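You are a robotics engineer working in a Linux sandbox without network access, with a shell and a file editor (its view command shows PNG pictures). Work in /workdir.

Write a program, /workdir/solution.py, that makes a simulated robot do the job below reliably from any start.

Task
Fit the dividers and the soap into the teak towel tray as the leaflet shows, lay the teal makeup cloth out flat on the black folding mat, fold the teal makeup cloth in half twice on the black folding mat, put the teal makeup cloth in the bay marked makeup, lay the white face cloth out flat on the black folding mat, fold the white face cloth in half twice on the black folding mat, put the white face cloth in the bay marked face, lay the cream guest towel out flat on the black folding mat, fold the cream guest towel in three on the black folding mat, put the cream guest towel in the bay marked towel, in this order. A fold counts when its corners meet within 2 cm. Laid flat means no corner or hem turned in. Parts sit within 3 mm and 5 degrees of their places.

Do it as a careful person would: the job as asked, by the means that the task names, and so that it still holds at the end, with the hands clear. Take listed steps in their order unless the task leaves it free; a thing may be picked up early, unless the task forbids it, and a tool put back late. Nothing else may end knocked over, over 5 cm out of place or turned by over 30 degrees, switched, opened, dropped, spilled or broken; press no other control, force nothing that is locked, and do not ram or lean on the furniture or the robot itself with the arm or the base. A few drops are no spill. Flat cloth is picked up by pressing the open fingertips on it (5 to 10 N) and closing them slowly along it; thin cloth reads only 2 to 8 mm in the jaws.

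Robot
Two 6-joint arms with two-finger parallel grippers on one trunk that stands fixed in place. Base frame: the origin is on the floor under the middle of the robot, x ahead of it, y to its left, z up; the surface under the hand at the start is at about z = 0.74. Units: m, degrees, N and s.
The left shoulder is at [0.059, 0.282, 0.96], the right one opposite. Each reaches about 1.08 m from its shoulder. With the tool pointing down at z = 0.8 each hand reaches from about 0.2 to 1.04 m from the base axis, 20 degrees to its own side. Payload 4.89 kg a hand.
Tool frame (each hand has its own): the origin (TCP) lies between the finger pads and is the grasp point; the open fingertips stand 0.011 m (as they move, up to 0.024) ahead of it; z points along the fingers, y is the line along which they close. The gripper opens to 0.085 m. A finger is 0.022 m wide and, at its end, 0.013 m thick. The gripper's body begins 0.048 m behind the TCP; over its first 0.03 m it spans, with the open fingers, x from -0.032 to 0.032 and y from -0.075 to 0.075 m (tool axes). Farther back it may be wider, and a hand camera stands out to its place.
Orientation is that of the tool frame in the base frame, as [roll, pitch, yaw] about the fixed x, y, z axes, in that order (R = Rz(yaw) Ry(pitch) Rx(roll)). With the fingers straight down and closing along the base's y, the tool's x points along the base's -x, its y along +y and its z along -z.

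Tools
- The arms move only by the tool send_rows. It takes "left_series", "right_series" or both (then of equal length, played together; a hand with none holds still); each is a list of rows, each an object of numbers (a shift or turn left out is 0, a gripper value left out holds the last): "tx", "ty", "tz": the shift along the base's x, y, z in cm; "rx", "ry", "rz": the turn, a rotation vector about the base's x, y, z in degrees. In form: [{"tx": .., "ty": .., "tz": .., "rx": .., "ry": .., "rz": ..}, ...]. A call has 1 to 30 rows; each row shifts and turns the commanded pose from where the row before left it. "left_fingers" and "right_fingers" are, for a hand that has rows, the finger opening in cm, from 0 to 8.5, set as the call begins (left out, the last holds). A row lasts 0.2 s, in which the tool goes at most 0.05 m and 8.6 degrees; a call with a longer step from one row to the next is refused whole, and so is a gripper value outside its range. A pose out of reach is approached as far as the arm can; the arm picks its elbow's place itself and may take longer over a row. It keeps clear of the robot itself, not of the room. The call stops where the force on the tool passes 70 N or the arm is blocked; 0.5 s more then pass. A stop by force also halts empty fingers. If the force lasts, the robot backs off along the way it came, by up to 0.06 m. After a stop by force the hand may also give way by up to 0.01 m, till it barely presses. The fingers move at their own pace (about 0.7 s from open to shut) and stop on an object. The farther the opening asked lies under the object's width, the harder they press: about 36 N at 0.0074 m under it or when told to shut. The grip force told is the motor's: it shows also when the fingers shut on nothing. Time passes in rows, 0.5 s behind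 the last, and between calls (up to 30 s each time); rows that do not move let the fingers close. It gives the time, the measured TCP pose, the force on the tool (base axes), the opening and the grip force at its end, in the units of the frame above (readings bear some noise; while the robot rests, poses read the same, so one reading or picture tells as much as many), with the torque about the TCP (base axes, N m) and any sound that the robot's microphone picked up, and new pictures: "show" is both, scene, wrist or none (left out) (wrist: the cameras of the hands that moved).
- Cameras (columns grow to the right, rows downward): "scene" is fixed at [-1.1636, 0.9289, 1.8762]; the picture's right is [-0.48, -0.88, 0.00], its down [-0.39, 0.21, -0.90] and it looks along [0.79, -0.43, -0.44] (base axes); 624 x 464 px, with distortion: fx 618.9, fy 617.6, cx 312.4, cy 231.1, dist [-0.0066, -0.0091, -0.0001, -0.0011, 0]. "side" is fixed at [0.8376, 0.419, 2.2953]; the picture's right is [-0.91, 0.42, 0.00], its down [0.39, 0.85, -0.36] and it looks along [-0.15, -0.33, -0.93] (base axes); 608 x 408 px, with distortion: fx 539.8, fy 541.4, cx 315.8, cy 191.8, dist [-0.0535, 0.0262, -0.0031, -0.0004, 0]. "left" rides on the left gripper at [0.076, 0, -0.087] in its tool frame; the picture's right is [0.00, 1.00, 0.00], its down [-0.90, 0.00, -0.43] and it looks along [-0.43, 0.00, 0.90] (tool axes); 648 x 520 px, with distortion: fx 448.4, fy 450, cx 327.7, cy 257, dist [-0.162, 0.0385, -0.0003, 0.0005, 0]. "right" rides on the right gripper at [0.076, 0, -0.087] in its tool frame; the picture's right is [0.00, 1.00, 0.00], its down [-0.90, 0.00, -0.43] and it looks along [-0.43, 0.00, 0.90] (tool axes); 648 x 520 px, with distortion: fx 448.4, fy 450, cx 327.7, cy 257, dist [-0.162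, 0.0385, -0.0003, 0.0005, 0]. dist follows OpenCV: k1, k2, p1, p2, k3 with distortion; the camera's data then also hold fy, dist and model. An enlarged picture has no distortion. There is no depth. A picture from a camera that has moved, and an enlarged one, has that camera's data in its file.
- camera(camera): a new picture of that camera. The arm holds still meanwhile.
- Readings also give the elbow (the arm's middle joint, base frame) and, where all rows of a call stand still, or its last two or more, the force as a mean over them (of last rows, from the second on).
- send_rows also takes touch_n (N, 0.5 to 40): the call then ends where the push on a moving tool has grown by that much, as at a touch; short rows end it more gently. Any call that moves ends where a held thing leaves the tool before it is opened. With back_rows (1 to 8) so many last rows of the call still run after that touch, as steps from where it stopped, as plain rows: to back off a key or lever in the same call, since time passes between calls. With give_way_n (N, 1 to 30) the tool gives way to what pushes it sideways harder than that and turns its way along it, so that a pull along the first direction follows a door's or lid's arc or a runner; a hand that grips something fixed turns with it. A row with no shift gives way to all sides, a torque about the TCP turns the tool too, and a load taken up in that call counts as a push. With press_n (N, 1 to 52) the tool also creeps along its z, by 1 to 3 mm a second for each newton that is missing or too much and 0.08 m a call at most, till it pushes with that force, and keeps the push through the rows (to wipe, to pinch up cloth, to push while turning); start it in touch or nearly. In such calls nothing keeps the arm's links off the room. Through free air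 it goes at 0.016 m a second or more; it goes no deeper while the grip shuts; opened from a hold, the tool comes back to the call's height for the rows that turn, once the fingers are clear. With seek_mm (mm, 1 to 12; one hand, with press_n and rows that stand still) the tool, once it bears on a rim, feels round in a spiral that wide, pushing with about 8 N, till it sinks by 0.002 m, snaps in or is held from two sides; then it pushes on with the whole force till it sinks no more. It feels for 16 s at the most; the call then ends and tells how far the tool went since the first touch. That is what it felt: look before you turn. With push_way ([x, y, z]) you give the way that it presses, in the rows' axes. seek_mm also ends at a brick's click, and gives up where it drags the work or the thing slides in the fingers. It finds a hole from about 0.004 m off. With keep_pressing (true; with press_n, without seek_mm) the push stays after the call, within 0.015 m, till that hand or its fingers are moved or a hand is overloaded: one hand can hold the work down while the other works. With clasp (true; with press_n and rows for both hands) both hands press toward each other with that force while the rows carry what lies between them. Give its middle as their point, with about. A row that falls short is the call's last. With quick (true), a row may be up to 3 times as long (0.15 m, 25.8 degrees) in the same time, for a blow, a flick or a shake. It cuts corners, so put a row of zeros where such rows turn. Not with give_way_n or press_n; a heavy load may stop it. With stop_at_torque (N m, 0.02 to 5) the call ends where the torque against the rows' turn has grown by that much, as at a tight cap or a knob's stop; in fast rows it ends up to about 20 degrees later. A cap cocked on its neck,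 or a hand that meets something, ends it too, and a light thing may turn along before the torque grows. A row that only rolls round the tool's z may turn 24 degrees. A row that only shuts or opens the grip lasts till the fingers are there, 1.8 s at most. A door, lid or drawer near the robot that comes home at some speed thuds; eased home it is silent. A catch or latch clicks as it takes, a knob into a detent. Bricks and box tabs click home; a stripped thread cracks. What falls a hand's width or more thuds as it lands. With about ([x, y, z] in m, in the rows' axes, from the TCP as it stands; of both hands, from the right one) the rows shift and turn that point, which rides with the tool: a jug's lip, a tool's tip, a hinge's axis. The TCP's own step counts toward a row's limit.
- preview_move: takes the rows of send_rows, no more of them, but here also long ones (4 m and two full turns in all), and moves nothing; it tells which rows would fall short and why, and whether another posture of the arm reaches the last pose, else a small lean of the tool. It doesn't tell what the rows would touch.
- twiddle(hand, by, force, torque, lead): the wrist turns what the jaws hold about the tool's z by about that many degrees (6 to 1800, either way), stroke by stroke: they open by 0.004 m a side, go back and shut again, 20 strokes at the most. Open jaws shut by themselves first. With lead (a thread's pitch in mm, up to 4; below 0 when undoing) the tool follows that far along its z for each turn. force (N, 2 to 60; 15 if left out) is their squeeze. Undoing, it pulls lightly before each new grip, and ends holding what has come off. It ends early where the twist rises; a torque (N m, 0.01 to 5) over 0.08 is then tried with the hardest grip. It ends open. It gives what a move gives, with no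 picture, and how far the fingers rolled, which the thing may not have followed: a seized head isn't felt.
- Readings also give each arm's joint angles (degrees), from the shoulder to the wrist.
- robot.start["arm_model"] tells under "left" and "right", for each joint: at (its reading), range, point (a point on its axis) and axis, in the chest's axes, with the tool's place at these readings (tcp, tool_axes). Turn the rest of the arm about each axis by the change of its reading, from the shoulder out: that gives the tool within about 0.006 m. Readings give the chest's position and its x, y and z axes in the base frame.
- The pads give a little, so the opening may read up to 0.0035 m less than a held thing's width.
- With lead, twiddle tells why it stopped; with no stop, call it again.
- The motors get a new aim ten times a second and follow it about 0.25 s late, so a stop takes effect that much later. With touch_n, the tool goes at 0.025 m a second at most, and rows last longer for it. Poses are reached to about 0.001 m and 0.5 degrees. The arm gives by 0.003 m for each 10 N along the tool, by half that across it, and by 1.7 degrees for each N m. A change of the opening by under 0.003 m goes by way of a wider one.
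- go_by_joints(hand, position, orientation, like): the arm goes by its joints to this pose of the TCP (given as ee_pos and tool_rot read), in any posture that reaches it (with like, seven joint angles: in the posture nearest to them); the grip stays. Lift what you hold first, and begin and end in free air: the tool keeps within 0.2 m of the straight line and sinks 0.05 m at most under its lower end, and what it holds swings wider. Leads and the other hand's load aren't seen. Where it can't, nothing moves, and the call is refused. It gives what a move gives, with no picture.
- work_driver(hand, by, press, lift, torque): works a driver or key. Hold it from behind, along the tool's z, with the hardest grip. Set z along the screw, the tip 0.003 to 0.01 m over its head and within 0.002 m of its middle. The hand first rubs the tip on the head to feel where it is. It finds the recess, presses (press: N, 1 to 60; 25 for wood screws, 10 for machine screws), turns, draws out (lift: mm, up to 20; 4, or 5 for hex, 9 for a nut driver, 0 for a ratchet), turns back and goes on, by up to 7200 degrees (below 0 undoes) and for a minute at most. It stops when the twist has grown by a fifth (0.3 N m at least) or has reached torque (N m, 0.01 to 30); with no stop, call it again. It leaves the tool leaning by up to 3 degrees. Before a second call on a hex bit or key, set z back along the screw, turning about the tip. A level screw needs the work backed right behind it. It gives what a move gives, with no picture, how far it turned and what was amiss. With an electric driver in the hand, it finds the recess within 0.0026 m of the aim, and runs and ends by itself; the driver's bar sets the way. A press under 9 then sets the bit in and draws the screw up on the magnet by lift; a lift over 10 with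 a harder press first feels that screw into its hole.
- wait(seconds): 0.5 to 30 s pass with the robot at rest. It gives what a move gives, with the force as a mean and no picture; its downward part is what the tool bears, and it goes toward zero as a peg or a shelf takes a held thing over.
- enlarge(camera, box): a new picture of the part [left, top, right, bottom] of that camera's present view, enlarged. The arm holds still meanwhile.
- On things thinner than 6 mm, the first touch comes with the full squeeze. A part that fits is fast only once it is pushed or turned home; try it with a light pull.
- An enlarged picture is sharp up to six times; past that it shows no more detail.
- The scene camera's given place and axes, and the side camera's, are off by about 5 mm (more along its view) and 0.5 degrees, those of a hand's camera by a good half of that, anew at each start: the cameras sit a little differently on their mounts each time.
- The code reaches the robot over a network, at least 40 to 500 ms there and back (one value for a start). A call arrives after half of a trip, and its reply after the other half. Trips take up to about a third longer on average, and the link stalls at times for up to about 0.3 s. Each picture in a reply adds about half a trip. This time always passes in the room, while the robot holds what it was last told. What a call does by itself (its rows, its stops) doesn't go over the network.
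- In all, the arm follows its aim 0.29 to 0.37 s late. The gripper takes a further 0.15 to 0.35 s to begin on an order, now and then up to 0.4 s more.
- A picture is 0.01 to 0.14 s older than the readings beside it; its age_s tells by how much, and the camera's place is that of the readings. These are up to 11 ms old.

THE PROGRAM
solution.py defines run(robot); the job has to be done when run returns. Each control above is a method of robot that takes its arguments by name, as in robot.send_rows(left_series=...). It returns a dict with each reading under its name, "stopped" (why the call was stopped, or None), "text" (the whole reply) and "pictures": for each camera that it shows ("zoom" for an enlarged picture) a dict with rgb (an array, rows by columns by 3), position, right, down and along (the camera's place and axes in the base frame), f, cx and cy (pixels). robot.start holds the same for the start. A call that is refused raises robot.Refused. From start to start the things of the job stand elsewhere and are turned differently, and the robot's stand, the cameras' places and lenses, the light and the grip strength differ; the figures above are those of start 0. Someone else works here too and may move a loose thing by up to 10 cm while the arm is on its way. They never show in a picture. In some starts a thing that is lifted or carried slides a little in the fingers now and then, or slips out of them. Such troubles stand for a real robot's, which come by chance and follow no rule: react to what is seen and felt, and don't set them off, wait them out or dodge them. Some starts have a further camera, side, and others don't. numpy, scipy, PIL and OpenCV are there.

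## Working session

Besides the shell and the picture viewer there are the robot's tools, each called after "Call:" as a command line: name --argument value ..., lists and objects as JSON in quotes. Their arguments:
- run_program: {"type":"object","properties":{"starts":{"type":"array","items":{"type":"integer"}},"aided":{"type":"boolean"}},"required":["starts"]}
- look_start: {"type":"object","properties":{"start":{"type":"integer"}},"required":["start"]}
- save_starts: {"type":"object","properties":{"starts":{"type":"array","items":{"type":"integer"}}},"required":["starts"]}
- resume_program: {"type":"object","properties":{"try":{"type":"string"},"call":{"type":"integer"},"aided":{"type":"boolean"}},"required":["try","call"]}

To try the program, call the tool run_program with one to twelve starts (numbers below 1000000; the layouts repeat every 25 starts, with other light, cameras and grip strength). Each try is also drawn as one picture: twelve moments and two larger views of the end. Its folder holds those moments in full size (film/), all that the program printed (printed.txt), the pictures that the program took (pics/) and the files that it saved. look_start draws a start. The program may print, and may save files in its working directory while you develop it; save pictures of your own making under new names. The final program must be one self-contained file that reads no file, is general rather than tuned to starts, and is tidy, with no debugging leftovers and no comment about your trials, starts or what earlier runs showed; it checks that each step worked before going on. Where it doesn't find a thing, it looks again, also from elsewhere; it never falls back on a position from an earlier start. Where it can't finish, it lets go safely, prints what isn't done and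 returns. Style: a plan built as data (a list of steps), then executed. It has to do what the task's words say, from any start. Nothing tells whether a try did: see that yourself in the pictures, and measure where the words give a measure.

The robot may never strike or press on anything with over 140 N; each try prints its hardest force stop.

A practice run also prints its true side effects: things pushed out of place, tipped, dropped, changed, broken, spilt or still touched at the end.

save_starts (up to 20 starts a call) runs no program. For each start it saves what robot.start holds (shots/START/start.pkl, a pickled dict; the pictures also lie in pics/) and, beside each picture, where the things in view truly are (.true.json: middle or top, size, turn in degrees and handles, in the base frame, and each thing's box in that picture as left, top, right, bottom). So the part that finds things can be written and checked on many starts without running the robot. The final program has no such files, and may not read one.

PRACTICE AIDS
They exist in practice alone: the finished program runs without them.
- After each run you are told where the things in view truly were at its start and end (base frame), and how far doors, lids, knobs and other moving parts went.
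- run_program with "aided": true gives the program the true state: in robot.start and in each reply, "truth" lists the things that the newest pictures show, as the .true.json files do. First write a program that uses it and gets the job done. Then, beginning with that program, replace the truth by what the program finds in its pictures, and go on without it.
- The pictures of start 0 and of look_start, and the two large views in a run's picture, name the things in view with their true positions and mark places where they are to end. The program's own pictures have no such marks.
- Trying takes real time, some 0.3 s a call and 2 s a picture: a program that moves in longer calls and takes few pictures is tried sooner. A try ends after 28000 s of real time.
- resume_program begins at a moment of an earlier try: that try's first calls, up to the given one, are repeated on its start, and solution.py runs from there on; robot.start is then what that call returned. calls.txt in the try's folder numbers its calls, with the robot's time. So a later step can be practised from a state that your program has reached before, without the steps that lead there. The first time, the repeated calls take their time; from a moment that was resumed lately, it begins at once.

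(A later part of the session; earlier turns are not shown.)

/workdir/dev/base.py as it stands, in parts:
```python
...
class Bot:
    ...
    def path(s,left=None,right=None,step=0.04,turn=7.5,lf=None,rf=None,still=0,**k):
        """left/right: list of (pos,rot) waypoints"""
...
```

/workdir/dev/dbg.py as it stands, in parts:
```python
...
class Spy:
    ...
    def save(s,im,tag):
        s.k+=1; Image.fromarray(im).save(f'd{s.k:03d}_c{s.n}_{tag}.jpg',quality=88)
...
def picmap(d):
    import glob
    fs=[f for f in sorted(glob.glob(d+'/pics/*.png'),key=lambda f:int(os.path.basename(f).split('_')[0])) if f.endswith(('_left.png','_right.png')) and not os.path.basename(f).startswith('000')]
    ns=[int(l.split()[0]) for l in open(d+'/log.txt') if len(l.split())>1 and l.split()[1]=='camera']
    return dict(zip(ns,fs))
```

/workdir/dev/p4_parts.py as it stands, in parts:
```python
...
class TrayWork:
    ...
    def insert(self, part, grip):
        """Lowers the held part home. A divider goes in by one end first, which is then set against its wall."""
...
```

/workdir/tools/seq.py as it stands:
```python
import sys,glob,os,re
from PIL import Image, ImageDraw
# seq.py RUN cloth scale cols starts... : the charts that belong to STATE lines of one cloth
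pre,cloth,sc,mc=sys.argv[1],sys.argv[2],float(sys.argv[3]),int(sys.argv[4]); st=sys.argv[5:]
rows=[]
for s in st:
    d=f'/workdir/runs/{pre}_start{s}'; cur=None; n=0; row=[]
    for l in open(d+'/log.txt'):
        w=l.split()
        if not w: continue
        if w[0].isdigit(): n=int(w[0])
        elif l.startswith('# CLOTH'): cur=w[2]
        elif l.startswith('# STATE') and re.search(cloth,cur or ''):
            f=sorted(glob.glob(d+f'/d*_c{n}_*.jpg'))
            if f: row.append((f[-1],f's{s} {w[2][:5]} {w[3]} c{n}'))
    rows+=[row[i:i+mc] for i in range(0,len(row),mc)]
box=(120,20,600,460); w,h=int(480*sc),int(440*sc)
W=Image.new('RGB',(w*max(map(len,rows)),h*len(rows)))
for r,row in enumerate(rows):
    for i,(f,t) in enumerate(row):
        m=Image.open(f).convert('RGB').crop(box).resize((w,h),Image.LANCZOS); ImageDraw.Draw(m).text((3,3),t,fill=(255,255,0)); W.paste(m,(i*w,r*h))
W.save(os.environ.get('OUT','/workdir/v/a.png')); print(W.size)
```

View /workdir/v/a.png

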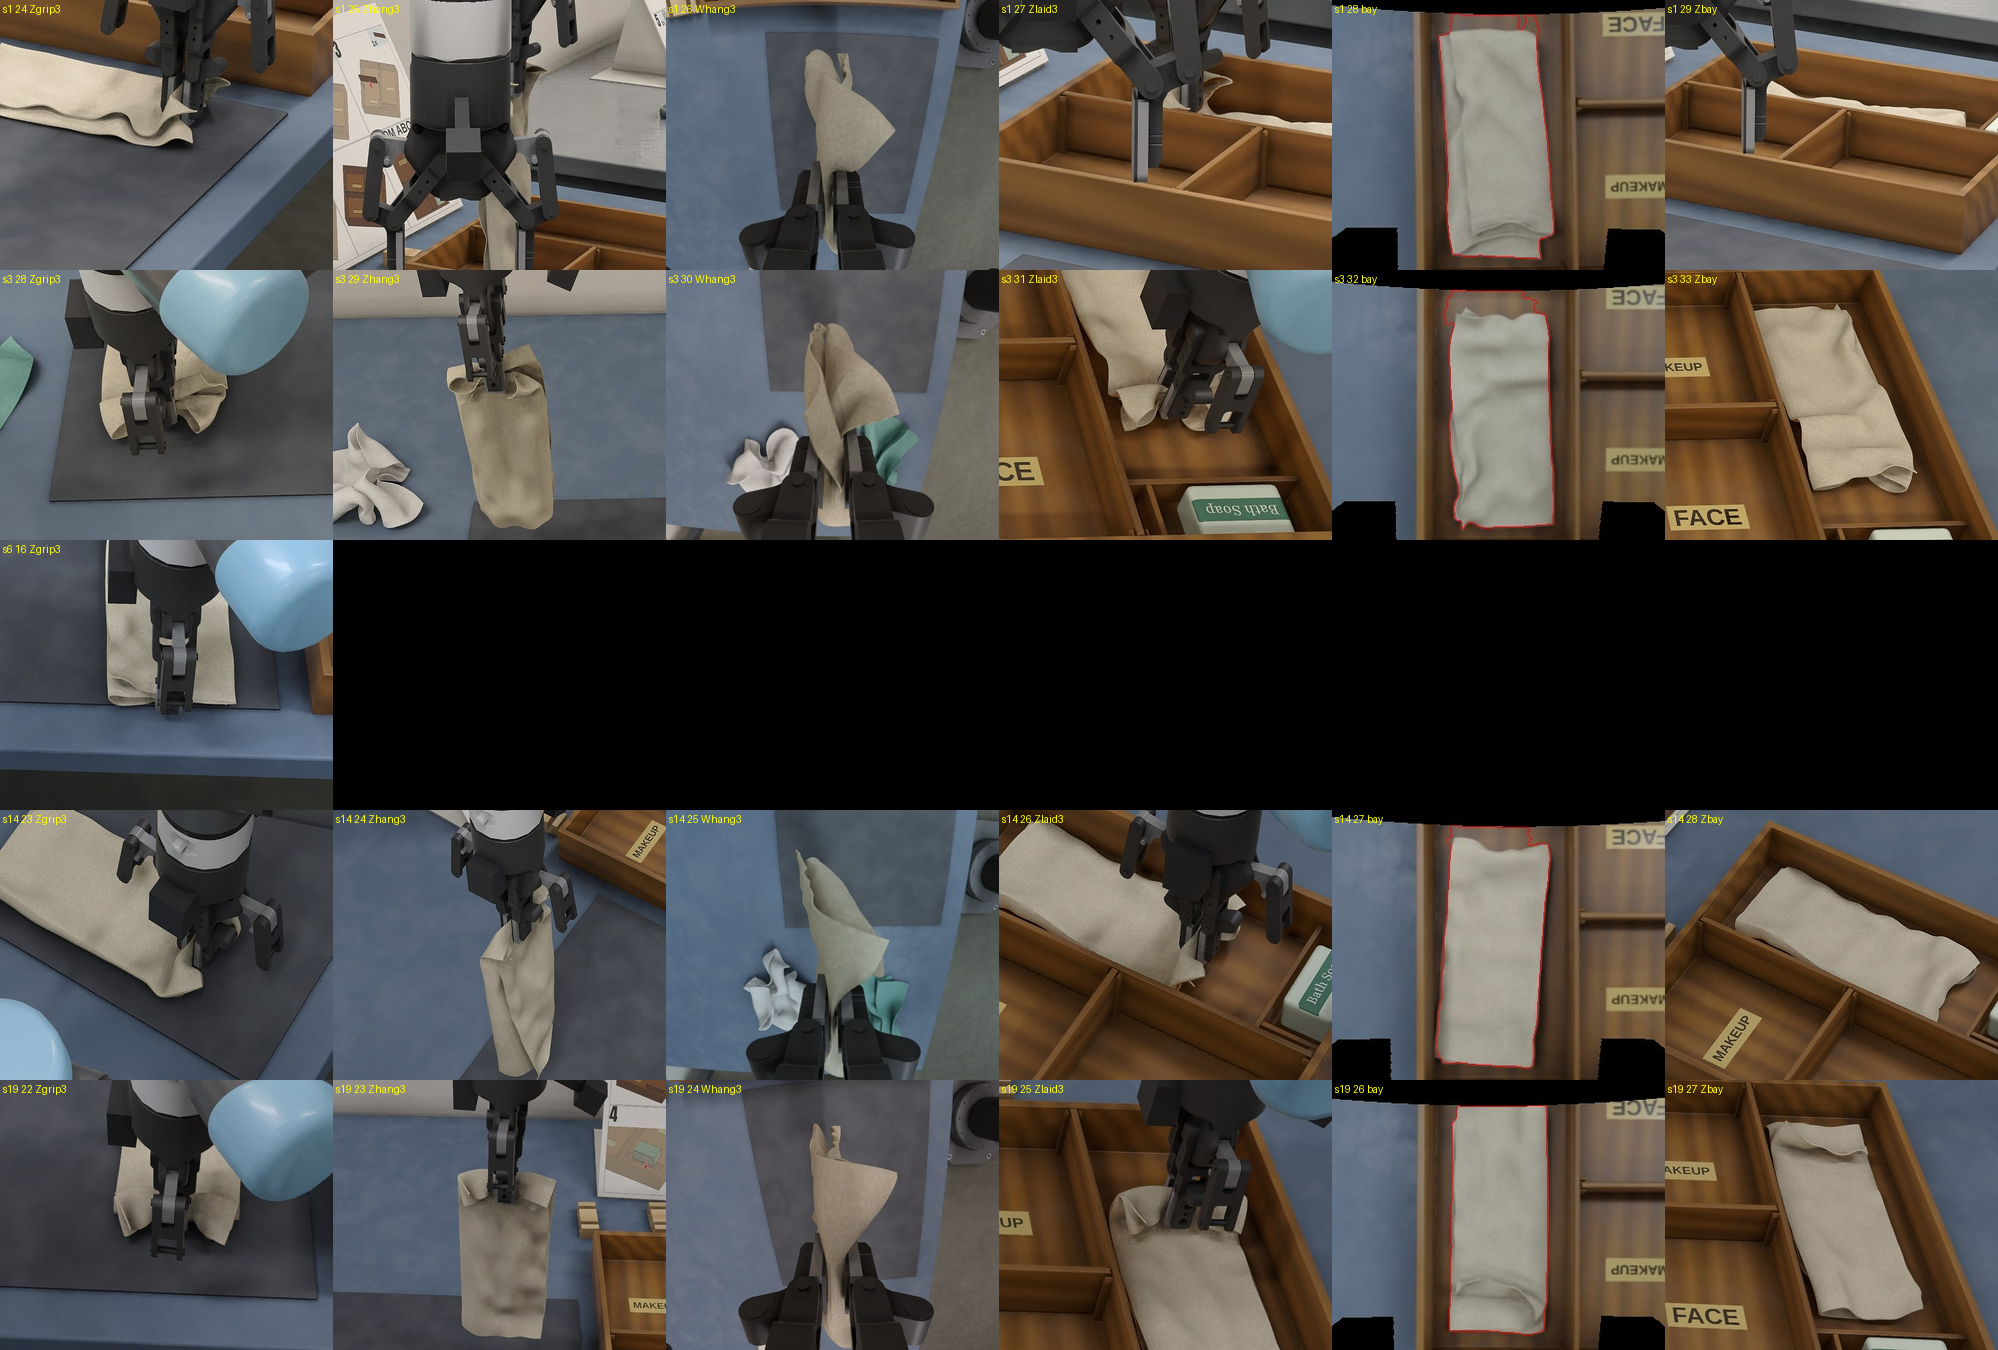

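```bash
cd /workdir; sed -i 's/for l in open(d+.\/log.txt.):/for l in list(open(d+"\/log.txt"))[:3000]:/' tools/seq.py; python tools/seq.py 021 cream 0.42 10 1 9 14 19; for s in 1 9 14 19; do echo s$s $(head -900 runs/021_start$s/log.txt | grep -E '^# (STATE|no route|CLOTH)' | awk '{ if ($2=="STATE") printf "%s:%d ", substr($3,1,1),$4*100; else if ($2=="no") printf "x "; else printf "| "}'); done
```

```text
(2010, 1656)
s1 | N:23 d:29 x d:35 x d:36 x d:42 x d:45 x x d:52 x x d:41 x d:37 x d:38 x d:38 x d:35 x x x d:42 w:58 x x x x d:37 p:49 w:94 w:97 | N:24 d:30 w:77 w:88 x x x x p:96 w:96 i:58 x i:60 x p:58 w:92 x w:95 i:84 w:93 i:37
s9 | N:29 d:28 s:48 d:46 d:45 d:47 d:50 d:50 s:32 d:46 p:56 w:79 x x x p:55 x w:45 p:67 x x x x p:70 d:44 w:63 w:37 p:37 x | N:36 p:38 p:28 s:47 p:33 p:30 p:20 p:54
s14 | N:24 d:22 p:32 p:34 p:32 x d:36 p:54 x x d:40 x p:49 p:46 p:65 x w:69 w:95 i:95 w:97 | N:24 d:32 x d:37 x x d:30 x d:39 x d:50 p:65 p:22 d:38 x x p:42 p:70 w:83
s19 | N:24 d:19 d:33 s:31 p:25 p:30 p:31 d:36 s:38 p:63 p:63 w:59 w:58 x w:85 w:95 | N:28 d:32 p:50 w:95 i:75 p:72 x p:82 p:24 d:34 p:39 w:77 w:89 i:47 w:55 x s:42 w:74
```

View /workdir/v/a.png

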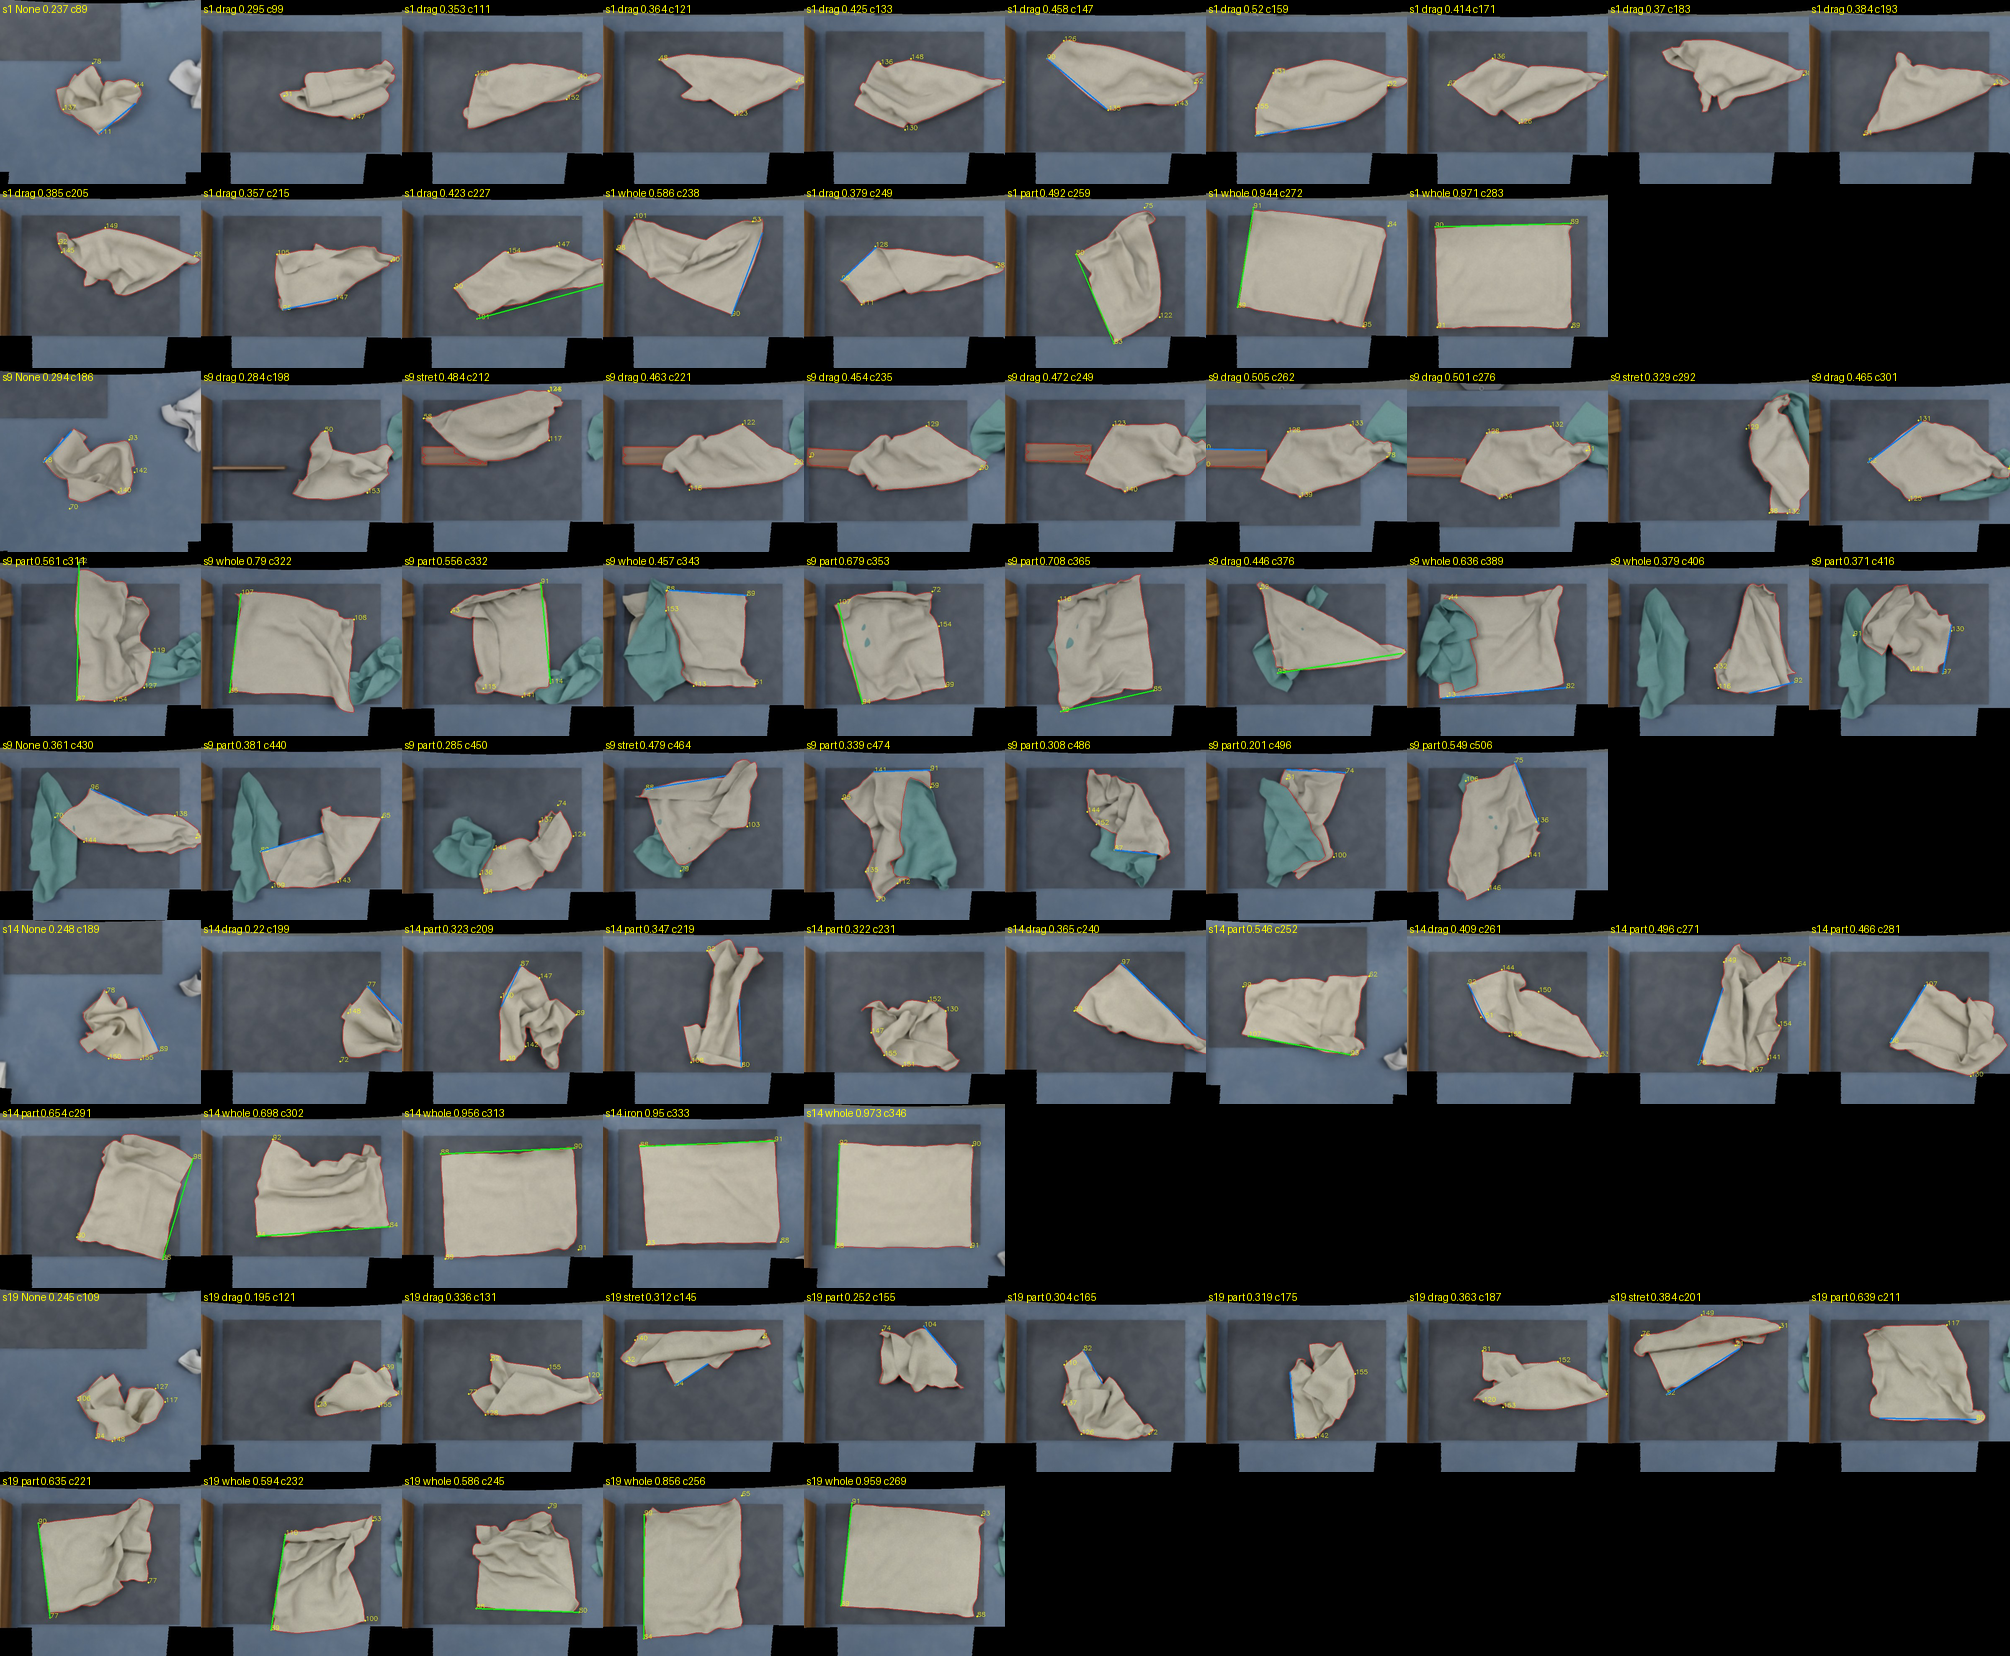

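```bash
cd /workdir; for f in runs/0{0,1,2}*/log.txt; do head -3000 $f | grep -n -i -E 'left the tool|leaves the tool|slip|thud' | head -6 | sed "s#^#${f:5:13} #" | cut -c1-330; done | head -50; ls runs | sed 's/_start.*//' | uniq -c | tr '\n' ' '
```

```text
006_start4/lo 15:13 send_rows t=43.6 real=2.7 stopped in row 3 (right hand): the held thing left the tool; the commanded pose is now the measured one r [0.6919, -0.001, 0.7885] [179.7, 0.0, -90.2] F[1.7, 0.9, -1.5] w0.0 g31.7
006_start7/lo 15:13 send_rows t=48.2 real=3.4 stopped in row 3 (right hand): the held thing left the tool; the commanded pose is now the measured one r [0.4934, -0.0712, 0.7976] [179.9, -0.3, -89.8] F[0.4, 0.5, -0.4] w0.0 g0.6
008_start1/lo 12:10 t=20.8 (6) 18  L [0.6046,0.2443,1.1002] [-180,0,-147] F[-0.6,0.0,-1.0] w0.0 g23.0 stopped in row 4 (left hand): the held thing left the tool; the commanded pose is now the measured one
008_start1/lo 13:# TROUBLE stopped in row 4 (left hand): the held thing left the tool; the commanded pose is now the measured one
008_start10/l 66:53 t=124.5 (7) 17  L [0.6889,0.1817,0.7952] [-180,8,73] F[2.3,1.4,-3.6] w0.0 g35.5 R [0.6643,0.0977,0.7951] [180,11,-108] F[2.6,-1.2,-3.6] w0.0027 g7.2 stopped in row 3 (left hand): the held thing left the tool; the commanded pose is now the measured one
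008_start10/l 67:# TROUBLE stopped in row 3 (left hand): the held thing left the tool; the commanded pose is now the measured one
008_start12/l 24:20 t=44.3 (11) 16  L [0.6611,0.0993,0.8374] [180,10,44] F[0.1,-0.7,-0.9] w0.0 g21.1 R [0.6062,0.044,0.8359] [-180,9,-136] F[-0.5,-1.2,-0.8] w0.0024 g25.6 stopped in row 4 (left hand): the held thing left the tool; the commanded pose is now the measured one
008_start12/l 25:# TROUBLE stopped in row 4 (left hand): the held thing left the tool; the commanded pose is now the measured one
008_start15/l 11:9 t=20.1 (15) 17  L [0.5304,-0.0267,1.0756] [-180,2,139] F[-0.7,2.3,-0.6] w0.0 g0.0 stopped in row 15 (left hand): the held thing left the tool; the commanded pose is now the measured one
008_start15/l 12:# TROUBLE stopped in row 15 (left hand): the held thing left the tool; the commanded pose is now the measured one
008_start16/l 11:9 t=15.8 (17) 17  L [0.7225,0.0724,1.0663] [-178,1,166] F[0.2,0.6,-0.8] w0.0001 g10.7 stopped in row 13 (left hand): the held thing left the tool; the commanded pose is now the measured one
008_start16/l 12:# TROUBLE stopped in row 13 (left hand): the held thing left the tool; the commanded pose is now the measured one
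008_start16/l 79:64 t=141.8 (4) 21  L [0.7449,-0.1551,0.7945] [-180,-3,4] F[2.6,0.3,-3.7] w0.0001 g20.1 R [0.5784,-0.1693,0.7979] [179,11,-177] F[1.8,-2.9,-2.3] w0.0024 g24.6 stopped in row 3 (left hand): the held thing left the tool; the commanded pose is now the measured one
008_start16/l 80:# TROUBLE stopped in row 3 (left hand): the held thing left the tool; the commanded pose is now the measured one
009_start4/lo 9:8 t=90.3 (6) 1 {'show': 'wrist'} R [0.6492,-0.1556,0.7792] [180,0,-90] F[0.3,0.7,0.2] w0.0 g31.8 stopped in row 1 (right hand): the held thing left the tool; the commanded pose is now the measured one
009_start4/lo 10:# TROUBLE stopped in row 1 (right hand): the held thing left the tool; the commanded pose is now the measured one
009_start4/lo 102:90 t=242.6 (5) 1 {'show': 'wrist'} R [0.5493,-0.0098,0.7789] [180,0,-90] F[0.2,-0.5,-0.3] w0.0 g30.4 stopped in row 1 (right hand): the held thing left the tool; the commanded pose is now the measured one
009_start4/lo 103:# TROUBLE stopped in row 1 (right hand): the held thing left the tool; the commanded pose is now the measured one
012_start0/lo 108:91 t=155.3 (6) 10  L [0.5968,0.0515,0.8205] [159,0,90] F[-0.4,0.8,-0.6] w0.0002 g28.9 R [0.5962,-0.1907,0.8199] [-160,0,-90] F[-0.4,0.7,-0.6] w0.0021 g35.5 stopped in row 8 (left hand): the held thing left the tool; the commanded pose is now the measured one
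012_start0/lo 118:core.Trouble: stopped in row 8 (left hand): the held thing left the tool; the commanded pose is now the measured one
012_start1/lo 30:25 t=49.5 (8) 18  L [0.576,0.1883,1.1079] [-180,0,-129] F[1.4,1.9,-0.9] w0.0004 g0.0 stopped in row 6 (left hand): the held thing left the tool; the commanded pose is now the measured one
012_start1/lo 31:# TROUBLE stopped in row 6 (left hand): the held thing left the tool; the commanded pose is now the measured one
012_start4/lo 29:24 t=54.9 (8) 17  L [0.8013,0.4324,0.9995] [-180,0,88] F[1.3,2.8,-2.7] w0.0008 g0.1 stopped in row 7 (left hand): the held thing left the tool; the commanded pose is now the measured one
012_start4/lo 30:# TROUBLE stopped in row 7 (left hand): the held thing left the tool; the commanded pose is now the measured one
016_start0/lo 155:120 t=304.7 (22) 11 {'show': 'wrist'} L [0.6811,-0.0042,0.9048] [-180,0,90] F[-0.2,-0.1,0.9] w0.0 g29.0 R [0.6814,-0.1336,0.9062] [180,0,-90] F[-0.2,-0.5,-0.5] w0.0026 g35.0 stopped in row 11 (left hand): the held thing left the tool; the commanded pose is now the measured one
016_start0/lo 165:core.Trouble: stopped in row 11 (left hand): the held thing left the tool; the commanded pose is now the measured one
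016_start1/lo 29:23 t=44.0 (17) 19  L [0.6334,0.2984,1.0922] [-180,0,-165] F[0.0,-0.2,-0.6] w0.0004 g0.1 stopped in row 19 (left hand): the held thing left the tool; the commanded pose is now the measured one
016_start1/lo 30:# TROUBLE stopped in row 19 (left hand): the held thing left the tool; the commanded pose is now the measured one
016_start1/lo 204:158 t=342.0 (4) 4  L [0.6426,0.3833,0.7795] [-172,0,180] F[1.2,0.5,-1.2] w0.0 g22.9 stopped in row 3 (left hand): the held thing left the tool; the commanded pose is now the measured one
016_start17/l 64:50 t=125.7 (7) 13  L [0.5093,0.1412,0.8427] [179,0,85] F[-0.2,-0.4,-0.8] w0.0002 g24.4 R [0.491,-0.0648,0.8434] [-179,0,-95] F[-0.6,-0.7,-0.2] w0.0021 g29.9 stopped in row 4 (left hand): the held thing left the tool; the commanded pose is now the measured one
016_start17/l 65:# TROUBLE stopped in row 4 (left hand): the held thing left the tool; the commanded pose is now the measured one
016_start3/lo 156:118 t=286.3 (6) 19  L [0.4924,0.0855,0.8463] [180,2,-178] F[2.4,0.5,-2.6] w0.0001 g23.7 R [0.7018,0.0901,0.8409] [180,1,1] F[2.2,0.9,-4.2] w0.0017 g28.2 stopped in row 4 (left hand): the held thing left the tool; the commanded pose is now the measured one
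016_start3/lo 157:# TROUBLE stopped in row 4 (left hand): the held thing left the tool; the commanded pose is now the measured one
016_start6/lo 45:35 t=77.2 (7) 17  L [0.6973,0.2317,0.829] [-180,0,82] F[1.5,0.7,-2.4] w0.0002 g20.1 R [0.6714,0.0546,0.8284] [179,0,-98] F[1.0,-0.5,-1.7] w0.0024 g27.9 stopped in row 4 (left hand): the held thing left the tool; the commanded pose is now the measured one
016_start6/lo 46:# TROUBLE stopped in row 4 (left hand): the held thing left the tool; the commanded pose is now the measured one
017_start1/lo 189:127 t=238.6 (3) 19  L [0.6301,0.2432,0.8477] [180,0,100] F[0.2,0.7,-1.1] w0.0001 g28.3 stopped in row 4 (left hand): the held thing left the tool; the commanded pose is now the measured one
017_start1/lo 190:# TROUBLE stopped in row 4 (left hand): the held thing left the tool; the commanded pose is now the measured one
017_start19/l 377:280 t=613.9 (7) 4 {'left_fingers': 0, 'press_n': 7} L [0.7644,0.213,0.7688] [178,0,21] F[1.0,-1.2,3.3] w0.0029 g44.1 stopped in row 1 (left hand): the held thing left the tool; the commanded pose is now the measured one
017_start19/l 378:# TROUBLE stopped in row 1 (left hand): the held thing left the tool; the commanded pose is now the measured one
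017_start19/l 480:365 t=810.4 (15) 3 {'right_fingers': np.float64(1.1), 'press_n': 7} R [0.6192,0.0532,0.7698] [175,0,-91] F[-0.3,-0.5,2.6] w0.0104 g0.0 stopped in row 3 (right hand): the held thing left the tool; the commanded pose is now the measured one
017_start19/l 481:# TROUBLE stow stopped in row 3 (right hand): the held thing left the tool; the commanded pose is now the measured one
017_start4/lo 40:29 t=60.5 (4) 14  R [0.8983,-0.3795,0.8574] [180,0,-114] F[0.7,-1.0,-2.5] w0.0 g31.6 stopped in row 7 (right hand): the held thing left the tool; the commanded pose is now the measured one
020_start6/lo 114:77 t=152.4 (2) 18  R [0.7885,-0.1695,0.8403] [180,0,173] F[1.0,0.6,0.0] w0.0001 g20.1 stopped in row 8 (right hand): the held thing left the tool; the commanded pose is now the measured one
020_start6/lo 136:92 t=180.2 (1) 4  R [0.8663,-0.0854,0.7956] [-180,0,173] F[-0.4,-0.4,1.5] w0.0211 g0.0 stopped in row 4 (right hand): the held thing left the tool; the commanded pose is now the measured one
020_start6/lo 137:# TROUBLE fit stopped in row 4 (right hand): the held thing left the tool; the commanded pose is now the measured one
021_start11/l 574:409 t=890.2 (5) 18  L [0.5282,0.0089,0.8786] [179,0,23] F[-0.5,0.2,0.0] w0.0002 g23.2 R [0.3853,-0.0516,0.8779] [-180,3,-157] F[4.0,2.7,-4.2] w0.002 g29.2 stops so far: 3, the hardest at 70 N stopped in row 5 (left hand): the held thing left the tool; the commanded pose is now the measured one
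021_start11/l 575:# TROUBLE stopped in row 5 (left hand): the held thing left the tool; the commanded pose is now the measured one
021_start11/l 589:419 t=913.7 (6) 16  L [0.4211,0.008,1.0325] [180,13,117] F[-1.9,-0.5,1.3] w0.0003 g20.8 R [0.4583,-0.0647,1.0291] [-180,13,-63] F[-2.2,-0.8,1.2] w0.0 g0.1 stops so far: 3, the hardest at 70 N stopped in row 9 (left hand): the held thing left the tool; the commanded pose is now the measured one
021_start11/l 590:# TROUBLE stopped in row 9 (left hand): the held thing left the tool; the commanded pose is now the measured one
021_start11/l 604:429 t=934.0 (6) 15  L [0.5237,-0.0042,0.9665] [180,16,62] F[-0.4,-0.6,-0.8] w0.0001 g23.2 R [0.4846,-0.0707,0.9585] [180,16,-119] F[0.2,0.9,-3.2] w0.0017 g28.7 stops so far: 3, the hardest at 70 N stopped in row 7 (left hand): the held thing left the tool; the commanded pose is now the measured one
      1 003       1 004       1 005       6 006       6 007      12 008       1 009      12 010       8 011      12 012       1 013       1 014       1 015      12 016      12 017       1 018       1 019      12 020      12 021 
```

```bash
cd /workdir; sed -n 18,75p runs/021_start9/log.txt | cut -c1-260; ls runs/021_start9 | grep -v '^d0'; ls runs/021_start9/film
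```

```text
15 t=24.7 (2) 7 {'right_fingers': 8.5} L [0.4447,0.5024,1.0452] [-180,0,120] F[0.1,0.3,0.2] w0.0851 g0.1 R [0.6661,-0.0346,1.0395] [180,-14,-165] F[0.0,-0.8,-0.2] w0.0852 g0.1 
16 camera {'camera': 'right'}
17 t=28.0 (1) 11 {'right_fingers': 8.5} L [0.4448,0.5023,1.0452] [-180,0,120] F[0.0,0.1,0.9] w0.0851 g0.1 R [0.6048,-0.0088,1.098] [-180,-15,-80] F[1.3,-1.3,-0.5] w0.0852 g0.1 
18 camera {'camera': 'right'}
# calibrated [0.645 0.08 ] 0.11384984733505209 0.9376114081996435 0.16224526187664878 [array([ 2.201,  3.069,  0.152, -2.857,  2.897,  1.96 ]), array([ 3.643, -0.254, -1.589, -1.702, -3.664,  6.88 ])]
19 t=32.6 (2) 13 {'right_fingers': 8.5} L [0.4449,0.4997,1.0443] [180,0,120] F[-0.3,-0.1,-0.1] w0.0851 g0.0 R [0.6927,-0.305,1.2305] [179,-11,180] F[-0.2,0.1,0.2] w0.0852 g0.0 
20 camera {'camera': 'right'}
# tray 0.8645226955413818 [ 0.688 -0.3  ] 0.10358156568868317 1.0
21 t=34.9 (1) 4 {'right_fingers': 8.5} L [0.4445,0.4995,1.0445] [180,0,120] F[0.9,0.0,1.0] w0.0851 g0.1 R [0.854,-0.294,1.1496] [177,5,180] F[-0.6,0.4,0.6] w0.0852 g0.0 
22 camera {'camera': 'right'}
# spot long divider 0.9607596397399902 [ 0.949 -0.201] 92.15686274509804
23 t=39.9 (2) 4 {'right_fingers': 8.5} L [0.4448,0.4994,1.0444] [180,0,120] F[-0.6,-0.7,0.3] w0.0851 g0.1 R [0.9096,-0.2206,1.0293] [176,7,-178] F[0.1,-0.6,0.6] w0.0852 g0.0 
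24 camera {'camera': 'right'}
# ribs [np.float64(0.9060104712843895), np.float64(-0.03163058788049966)]
# found long divider [ 0.95  -0.202] 92.104985505114 0.786 0.753731343283582
# grip right -0.023 0 0 0 True
25 t=43.5 (2) 12 {'right_fingers': 8.5} L [0.4448,0.4996,1.0443] [180,0,120] F[0.1,-0.2,-0.6] w0.0851 g0.1 R [0.9488,-0.2259,0.8807] [-177,1,-88] F[0.0,-0.4,-0.6] w0.0852 g0.0 
26 camera {'camera': 'right'}
# ribs [np.float64(0.7892920039594173), np.float64(0.08513217233121395)]
# hover [ 0.948 -0.202] 91.95809647895652 0.7755102040816326
27 t=46.9 (1) 4 {'right_fingers': 1.8} R [0.9513,-0.2256,0.8161] [180,0,-88] F[0.2,0.2,1.2] w0.018 g0.1 
28 t=48.7 (1) 5 {'touch_n': 5} R [0.9513,-0.2248,0.7901] [180,0,-88] F[-0.4,-0.8,-0.1] w0.018 g0.1 
29 t=50.1 (1) 1 {'right_fingers': 0} R [0.9514,-0.2248,0.7901] [180,0,-88] F[-0.3,-0.3,0.4] w0.006 g38.7 
# grasped [0.574 0.315 1.1  ] [ 0.095 -0.092 -0.204]
30 t=51.6 (1) 4  R [0.952,-0.2248,0.8153] [180,0,-88] F[-1.0,0.4,-0.4] w0.006 g38.3 
31 t=53.6 (2) 14  R [0.873,-0.248,0.8583] [-180,0,-114] F[1.3,-0.6,-2.0] w0.0 g32.5 stopped in row 7 (right hand): the held thing left the tool; the commanded pose is now the measured one
# TROUBLE fit the long divider is not between the fingers
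32 t=55.0 (1) 1 {'left_fingers': 8.5, 'right_fingers': 1.5} L [0.4447,0.4996,1.044] [180,0,120] F[0.0,0.1,-1.0] w0.0851 g0.1 R [0.8731,-0.2469,0.8609] [-179,0,-113] F[-0.7,0.1,0.6] w0.0149 g0.1 
33 t=55.9 (1) 1  L [0.4447,0.4996,1.044] [180,0,120] F[-0.1,0.1,-0.7] w0.0851 g0.1 
34 t=57.0 (1) 2  R [0.8732,-0.2499,0.9243] [-180,0,-113] F[0.5,-0.2,-0.1] w0.0149 g0.1 
35 t=59.6 (1) 9 {'right_fingers': 8.5} L [0.4448,0.4996,1.0439] [180,0,120] F[0.1,0.2,0.4] w0.0851 g0.0 R [0.693,-0.3034,1.2285] [179,-10,180] F[0.5,-0.2,-0.4] w0.0853 g0.1 
36 camera {'camera': 'right'}
# tray 0.8674677610397339 [ 0.687 -0.3  ] 0.13274151951735025 1.0
37 t=61.9 (1) 4 {'right_fingers': 8.5} L [0.4443,0.4997,1.0441] [180,0,120] F[-0.7,-0.4,0.5] w0.0851 g0.1 R [0.8564,-0.2937,1.1493] [177,5,-180] F[-0.4,0.5,1.0] w0.0853 g0.1 
38 camera {'camera': 'right'}
# spot long divider 0.961637556552887 [ 0.953 -0.209] 92.15686274509804
39 t=65.8 (2) 4 {'right_fingers': 8.5} L [0.4443,0.4997,1.0442] [180,0,120] F[-0.1,0.8,0.1] w0.0851 g0.0 R [0.9134,-0.2298,1.0312] [176,7,-178] F[-0.7,-0.2,0.5] w0.0853 g0.1 
40 camera {'camera': 'right'}
# ribs [np.float64(0.8888443782925606), np.float64(-0.0444355858489871)]
# found long divider [ 0.953 -0.211] 92.62110726530291 0.786 0.7611940298507462
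# grip right -0.023 0 0 0 True
41 t=69.4 (2) 12 {'right_fingers': 8.5} L [0.4442,0.4997,1.0442] [180,0,120] F[0.7,-0.2,0.1] w0.0851 g0.1 R [0.955,-0.232,0.8805] [-177,1,-87] F[-0.1,-0.2,0.6] w0.0853 g0.0 
42 camera {'camera': 'right'}
# ribs [np.float64(0.9481116384267807), np.float64(0.0817557368427515)]
# hover [ 0.95  -0.211] 92.50959891053076 0.7319587628865979
43 t=72.0 (1) 4 {'right_fingers': 1.8} R [0.9523,-0.2333,0.8185] [180,0,-87] F[0.0,0.4,0.7] w0.0179 g0.1 
44 t=73.9 (1) 5 {'touch_n': 5} R [0.9554,-0.2328,0.7889] [180,0,-87] F[-0.3,-0.1,0.4] w0.0179 g0.0 
45 t=75.4 (1) 1 {'right_fingers': 0} R [0.9552,-0.2328,0.7889] [-180,0,-87] F[0.0,0.1,-0.5] w0.006 g37.9 
# grasped [ 1.477  0.741 -0.1  ] [-0.021  0.3    0.014]
46 t=77.0 (1) 4  R [0.9554,-0.233,0.8142] [180,0,-87] F[-0.2,-0.5,-1.0] w0.006 g38.8 
47 t=80.5 (3) 14  R [0.6631,-0.3052,0.8571] [-180,0,-180] F[-0.2,-0.1,-0.2] w0.0 g14.1 
# TROUBLE fit the long divider is not between the fingers
48 t=81.8 (1) 1 {'left_fingers': 8.5, 'right_fingers': 1.5} L [0.4444,0.4995,1.0441] [180,0,120] F[-0.9,-0.3,-0.6] w0.0851 g0.1 R [0.6633,-0.3049,0.8573] [-180,0,-180] F[0.7,0.5,0.3] w0.0149 g0.1 
49 t=82.8 (0) 1  L [0.4444,0.4995,1.0441] [180,0,120] F[0.3,0.0,-0.5] w0.0851 g0.0 
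50 t=83.9 (1) 2  R [0.6657,-0.3079,0.9245] [-180,0,-180] F[-0.5,-0.1,-0.4] w0.0149 g0.2 
51 t=86.1 (1) 7 {'right_fingers': 8.5} L [0.4445,0.4994,1.0442] [180,0,120] F[0.9,-0.6,0.0] w0.0851 g0.0 R [0.6936,-0.3047,1.2313] [179,-10,-180] F[0.7,1.0,-0.6] w0.0853 g0.1 
52 camera {'camera': 'right'}
# tray 0.8706550002098083 [ 0.687 -0.3  ] 0.10360519486959482 0.9655172413793104
calls.txt
film
film.png
log.txt
pics
printed.txt
solution.py
00_0s.png
01_40s.png
02_81s.png
03_135s.png
04_190s.png
05_269s.png
06_373s.png
07_517s.png
08_682s.png
09_845s.png
10_989s.png
11_1120s.png
```

```bash
cd /workdir; cat > tools/calls.py <<'E'
import sys,glob,os
sys.path.insert(0,'/workdir/dev')
import dbg
from PIL import Image, ImageDraw
# calls.py cols scale RUN_start:call ...
C,sc=int(sys.argv[1]),float(sys.argv[2]); items=[]
for a in sys.argv[3:]:
    d,cs=a.split(':'); pm=dbg.picmap('/workdir/runs/'+d)
    for c in cs.split(','): 
        k=min(n for n in pm if n>=int(c)); items.append((pm[k],f'{d} c{k}'))
w,h=int(648*sc),int(520*sc); W=Image.new('RGB',(w*C,h*((len(items)+C-1)//C)))
for i,(f,t) in enumerate(items):
    m=Image.open(f).convert('RGB').resize((w,h),Image.LANCZOS); ImageDraw.Draw(m).text((3,3),t,fill=(255,255,0)); W.paste(m,(i%C*w,i//C*h))
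W.save('/workdir/v/a.png'); print(W.size)
E
for s in 6 15; do grep -n -A34 -m1 'spot soap' runs/021_start$s/log.txt | grep -vE 'settle|ribs' | cut -c1-200 | sed 's/L \[[^R]*R/R/' | tail -22; done; python tools/calls.py 3 0.9 021_start9:38,52 021_start0:87,89
```

```text
114-77 t=152.6 (4) 18  R [0.5344,-0.4436,0.8411] [-180,0,-180] F[-0.8,0.0,-1.1] w0.0718 g28.1 
115-78 t=154.1 (1) 2  R [0.5338,-0.4444,0.8055] [180,0,-180] F[-0.3,0.5,-0.7] w0.0614 g0.2 
116-79 t=155.2 (1) 2  R [0.5335,-0.4452,0.8053] [180,0,-180] F[0.9,0.9,0.6] w0.0001 g18.4 stopped in row 1 (right hand): the held thing left the tool; the commanded pose is now the measured one
117-# TROUBLE fit the soap is not between the fingers
118-80 t=156.8 (1) 1 {'left_fingers': 8.5, 'right_fingers': 1.51} R [0.5335,-0.4453,0.8053] [180,0,-180] F[1.0,0.3,-0.7] w0.0148 g0.0 
119-81 t=158.1 (1) 1  L [0.4444,0.4495,1.0445] [180,0,120] F[0.0,-0.4,0.0] w0.085 g0.1 
120-82 t=159.7 (1) 3  R [0.5334,-0.4444,0.924] [180,0,-180] F[1.2,-0.5,-0.1] w0.0148 g0.0 
121-83 t=162.8 (2) 8 {'right_fingers': 8.5} R [0.7076,-0.3501,1.2312] [180,-12,180] F[0.0,0.4,0.3] w0.0853 g0.1 
122-84 camera {'camera': 'right'}
123-# tray 0.8801561594009399 [ 0.684 -0.348] 0.1735142025093099 1.0
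124-85 t=166.6 (2) 6 {'right_fingers': 8.5} R [0.776,-0.1047,1.15] [173,2,-180] F[-0.1,0.1,0.0] w0.0853 g0.0 
125-86 camera {'camera': 'right'}
126-# spot soap 0.6248881816864014 [ 0.645 -0.268] 85.0
127-87 t=170.4 (2) 4 {'right_fingers': 8.5} R [0.6616,0.0034,1.1599] [176,-10,180] F[0.1,0.6,0.9] w0.0853 g0.1 
128-88 camera {'camera': 'right'}
129-# spot soap 0.625 [ 0.444 -0.246] 85.0
130-89 t=174.9 (2) 9 {'right_fingers': 8.5} R [0.8519,-0.3349,1.1479] [178,5,-180] F[0.2,0.1,0.1] w0.0853 g0.0 
131-90 camera {'camera': 'right'}
132-# spot soap 0.6227349042892456 [ 1.146 -0.132] 0.0
133-91 t=179.1 (2) 6 {'right_fingers': 8.5} R [0.8218,-0.5728,1.1547] [-176,1,180] F[0.1,-0.7,-0.1] w0.0853 g0.1 
134-92 camera {'camera': 'right'}
135-# spot soap 0.6219339966773987 [ 0.692 -0.44 ] 95.0
153-103 t=179.2 (0) 1  L [0.4437,0.2999,1.0432] [180,0,120] F[-0.3,-0.2,0.9] w0.0854 g0.0 
154-104 t=180.7 (1) 4  R [0.9037,-0.2433,0.9238] [-180,0,-174] F[-0.3,0.2,-0.7] w0.0147 g0.0 
155-105 t=183.7 (1) 10 {'right_fingers': 8.5} R [0.695,-0.4978,1.2306] [180,-12,-180] F[-0.3,0.0,-0.1] w0.0852 g0.1 
156-106 camera {'camera': 'right'}
157-# tray 0.8914549946784973 [ 0.676 -0.499] -0.23375844330395473 1.0
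158-107 t=187.7 (2) 7 {'right_fingers': 8.5} R [0.8001,-0.2254,1.1599] [176,-1,180] F[0.0,-0.5,-0.9] w0.0852 g0.1 
159-108 camera {'camera': 'right'}
160-# spot soap 0.9814404845237732 [ 0.831 -0.286] 105.0
161-109 t=191.4 (2) 6 {'right_fingers': 8.5} R [0.871,-0.2888,0.9261] [179,-10,180] F[-0.7,-0.4,-0.5] w0.0852 g0.0 
162-110 camera {'camera': 'right'}
163-# found soap [ 0.831 -0.287] 105.4569384666374 0.77 0.7631578947368421
164-# grip right 0 -90 0 0 True
165-111 t=194.3 (1) 3 {'right_fingers': 8.5} R [0.8327,-0.2869,0.8608] [-180,0,-165] F[0.7,0.0,0.2] w0.0852 g0.0 
166-112 camera {'camera': 'right'}
167-# hover [ 0.832 -0.287] 105.59728444190326 0.7631578947368421
168-113 t=196.5 (2) 4 {'right_fingers': 8.5} R [0.8314,-0.2865,0.8024] [-180,0,-164] F[-0.7,0.4,2.5] w0.0852 g0.1 
169-114 t=197.7 (1) 6 {'touch_n': 5} R [0.8314,-0.2867,0.8024] [-180,0,-164] F[-0.9,1.1,1.9] w0.0852 g0.1 TOUCH
170-# TROUBLE fit the fingers met something beside the soap
171-115 t=198.6 (1) 1 {'left_fingers': 8.5, 'right_fingers': 8.5} R [0.831,-0.2866,0.8026] [-180,0,-165] F[0.8,-0.2,1.5] w0.0852 g0.1 
172-116 t=199.6 (1) 1  L [0.4437,0.2999,1.0432] [180,0,120] F[0.5,0.6,0.7] w0.0854 g0.1 
173-117 t=201.0 (1) 3  R [0.8318,-0.2863,0.9242] [-180,0,-164] F[-0.3,-0.4,0.6] w0.0852 g0.0 
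174-118 t=203.6 (1) 9 {'right_fingers': 8.5} R [0.6965,-0.4956,1.2298] [-180,-12,-180] F[0.2,-0.3,-0.1] w0.0852 g0.0 
(1749, 936)
```

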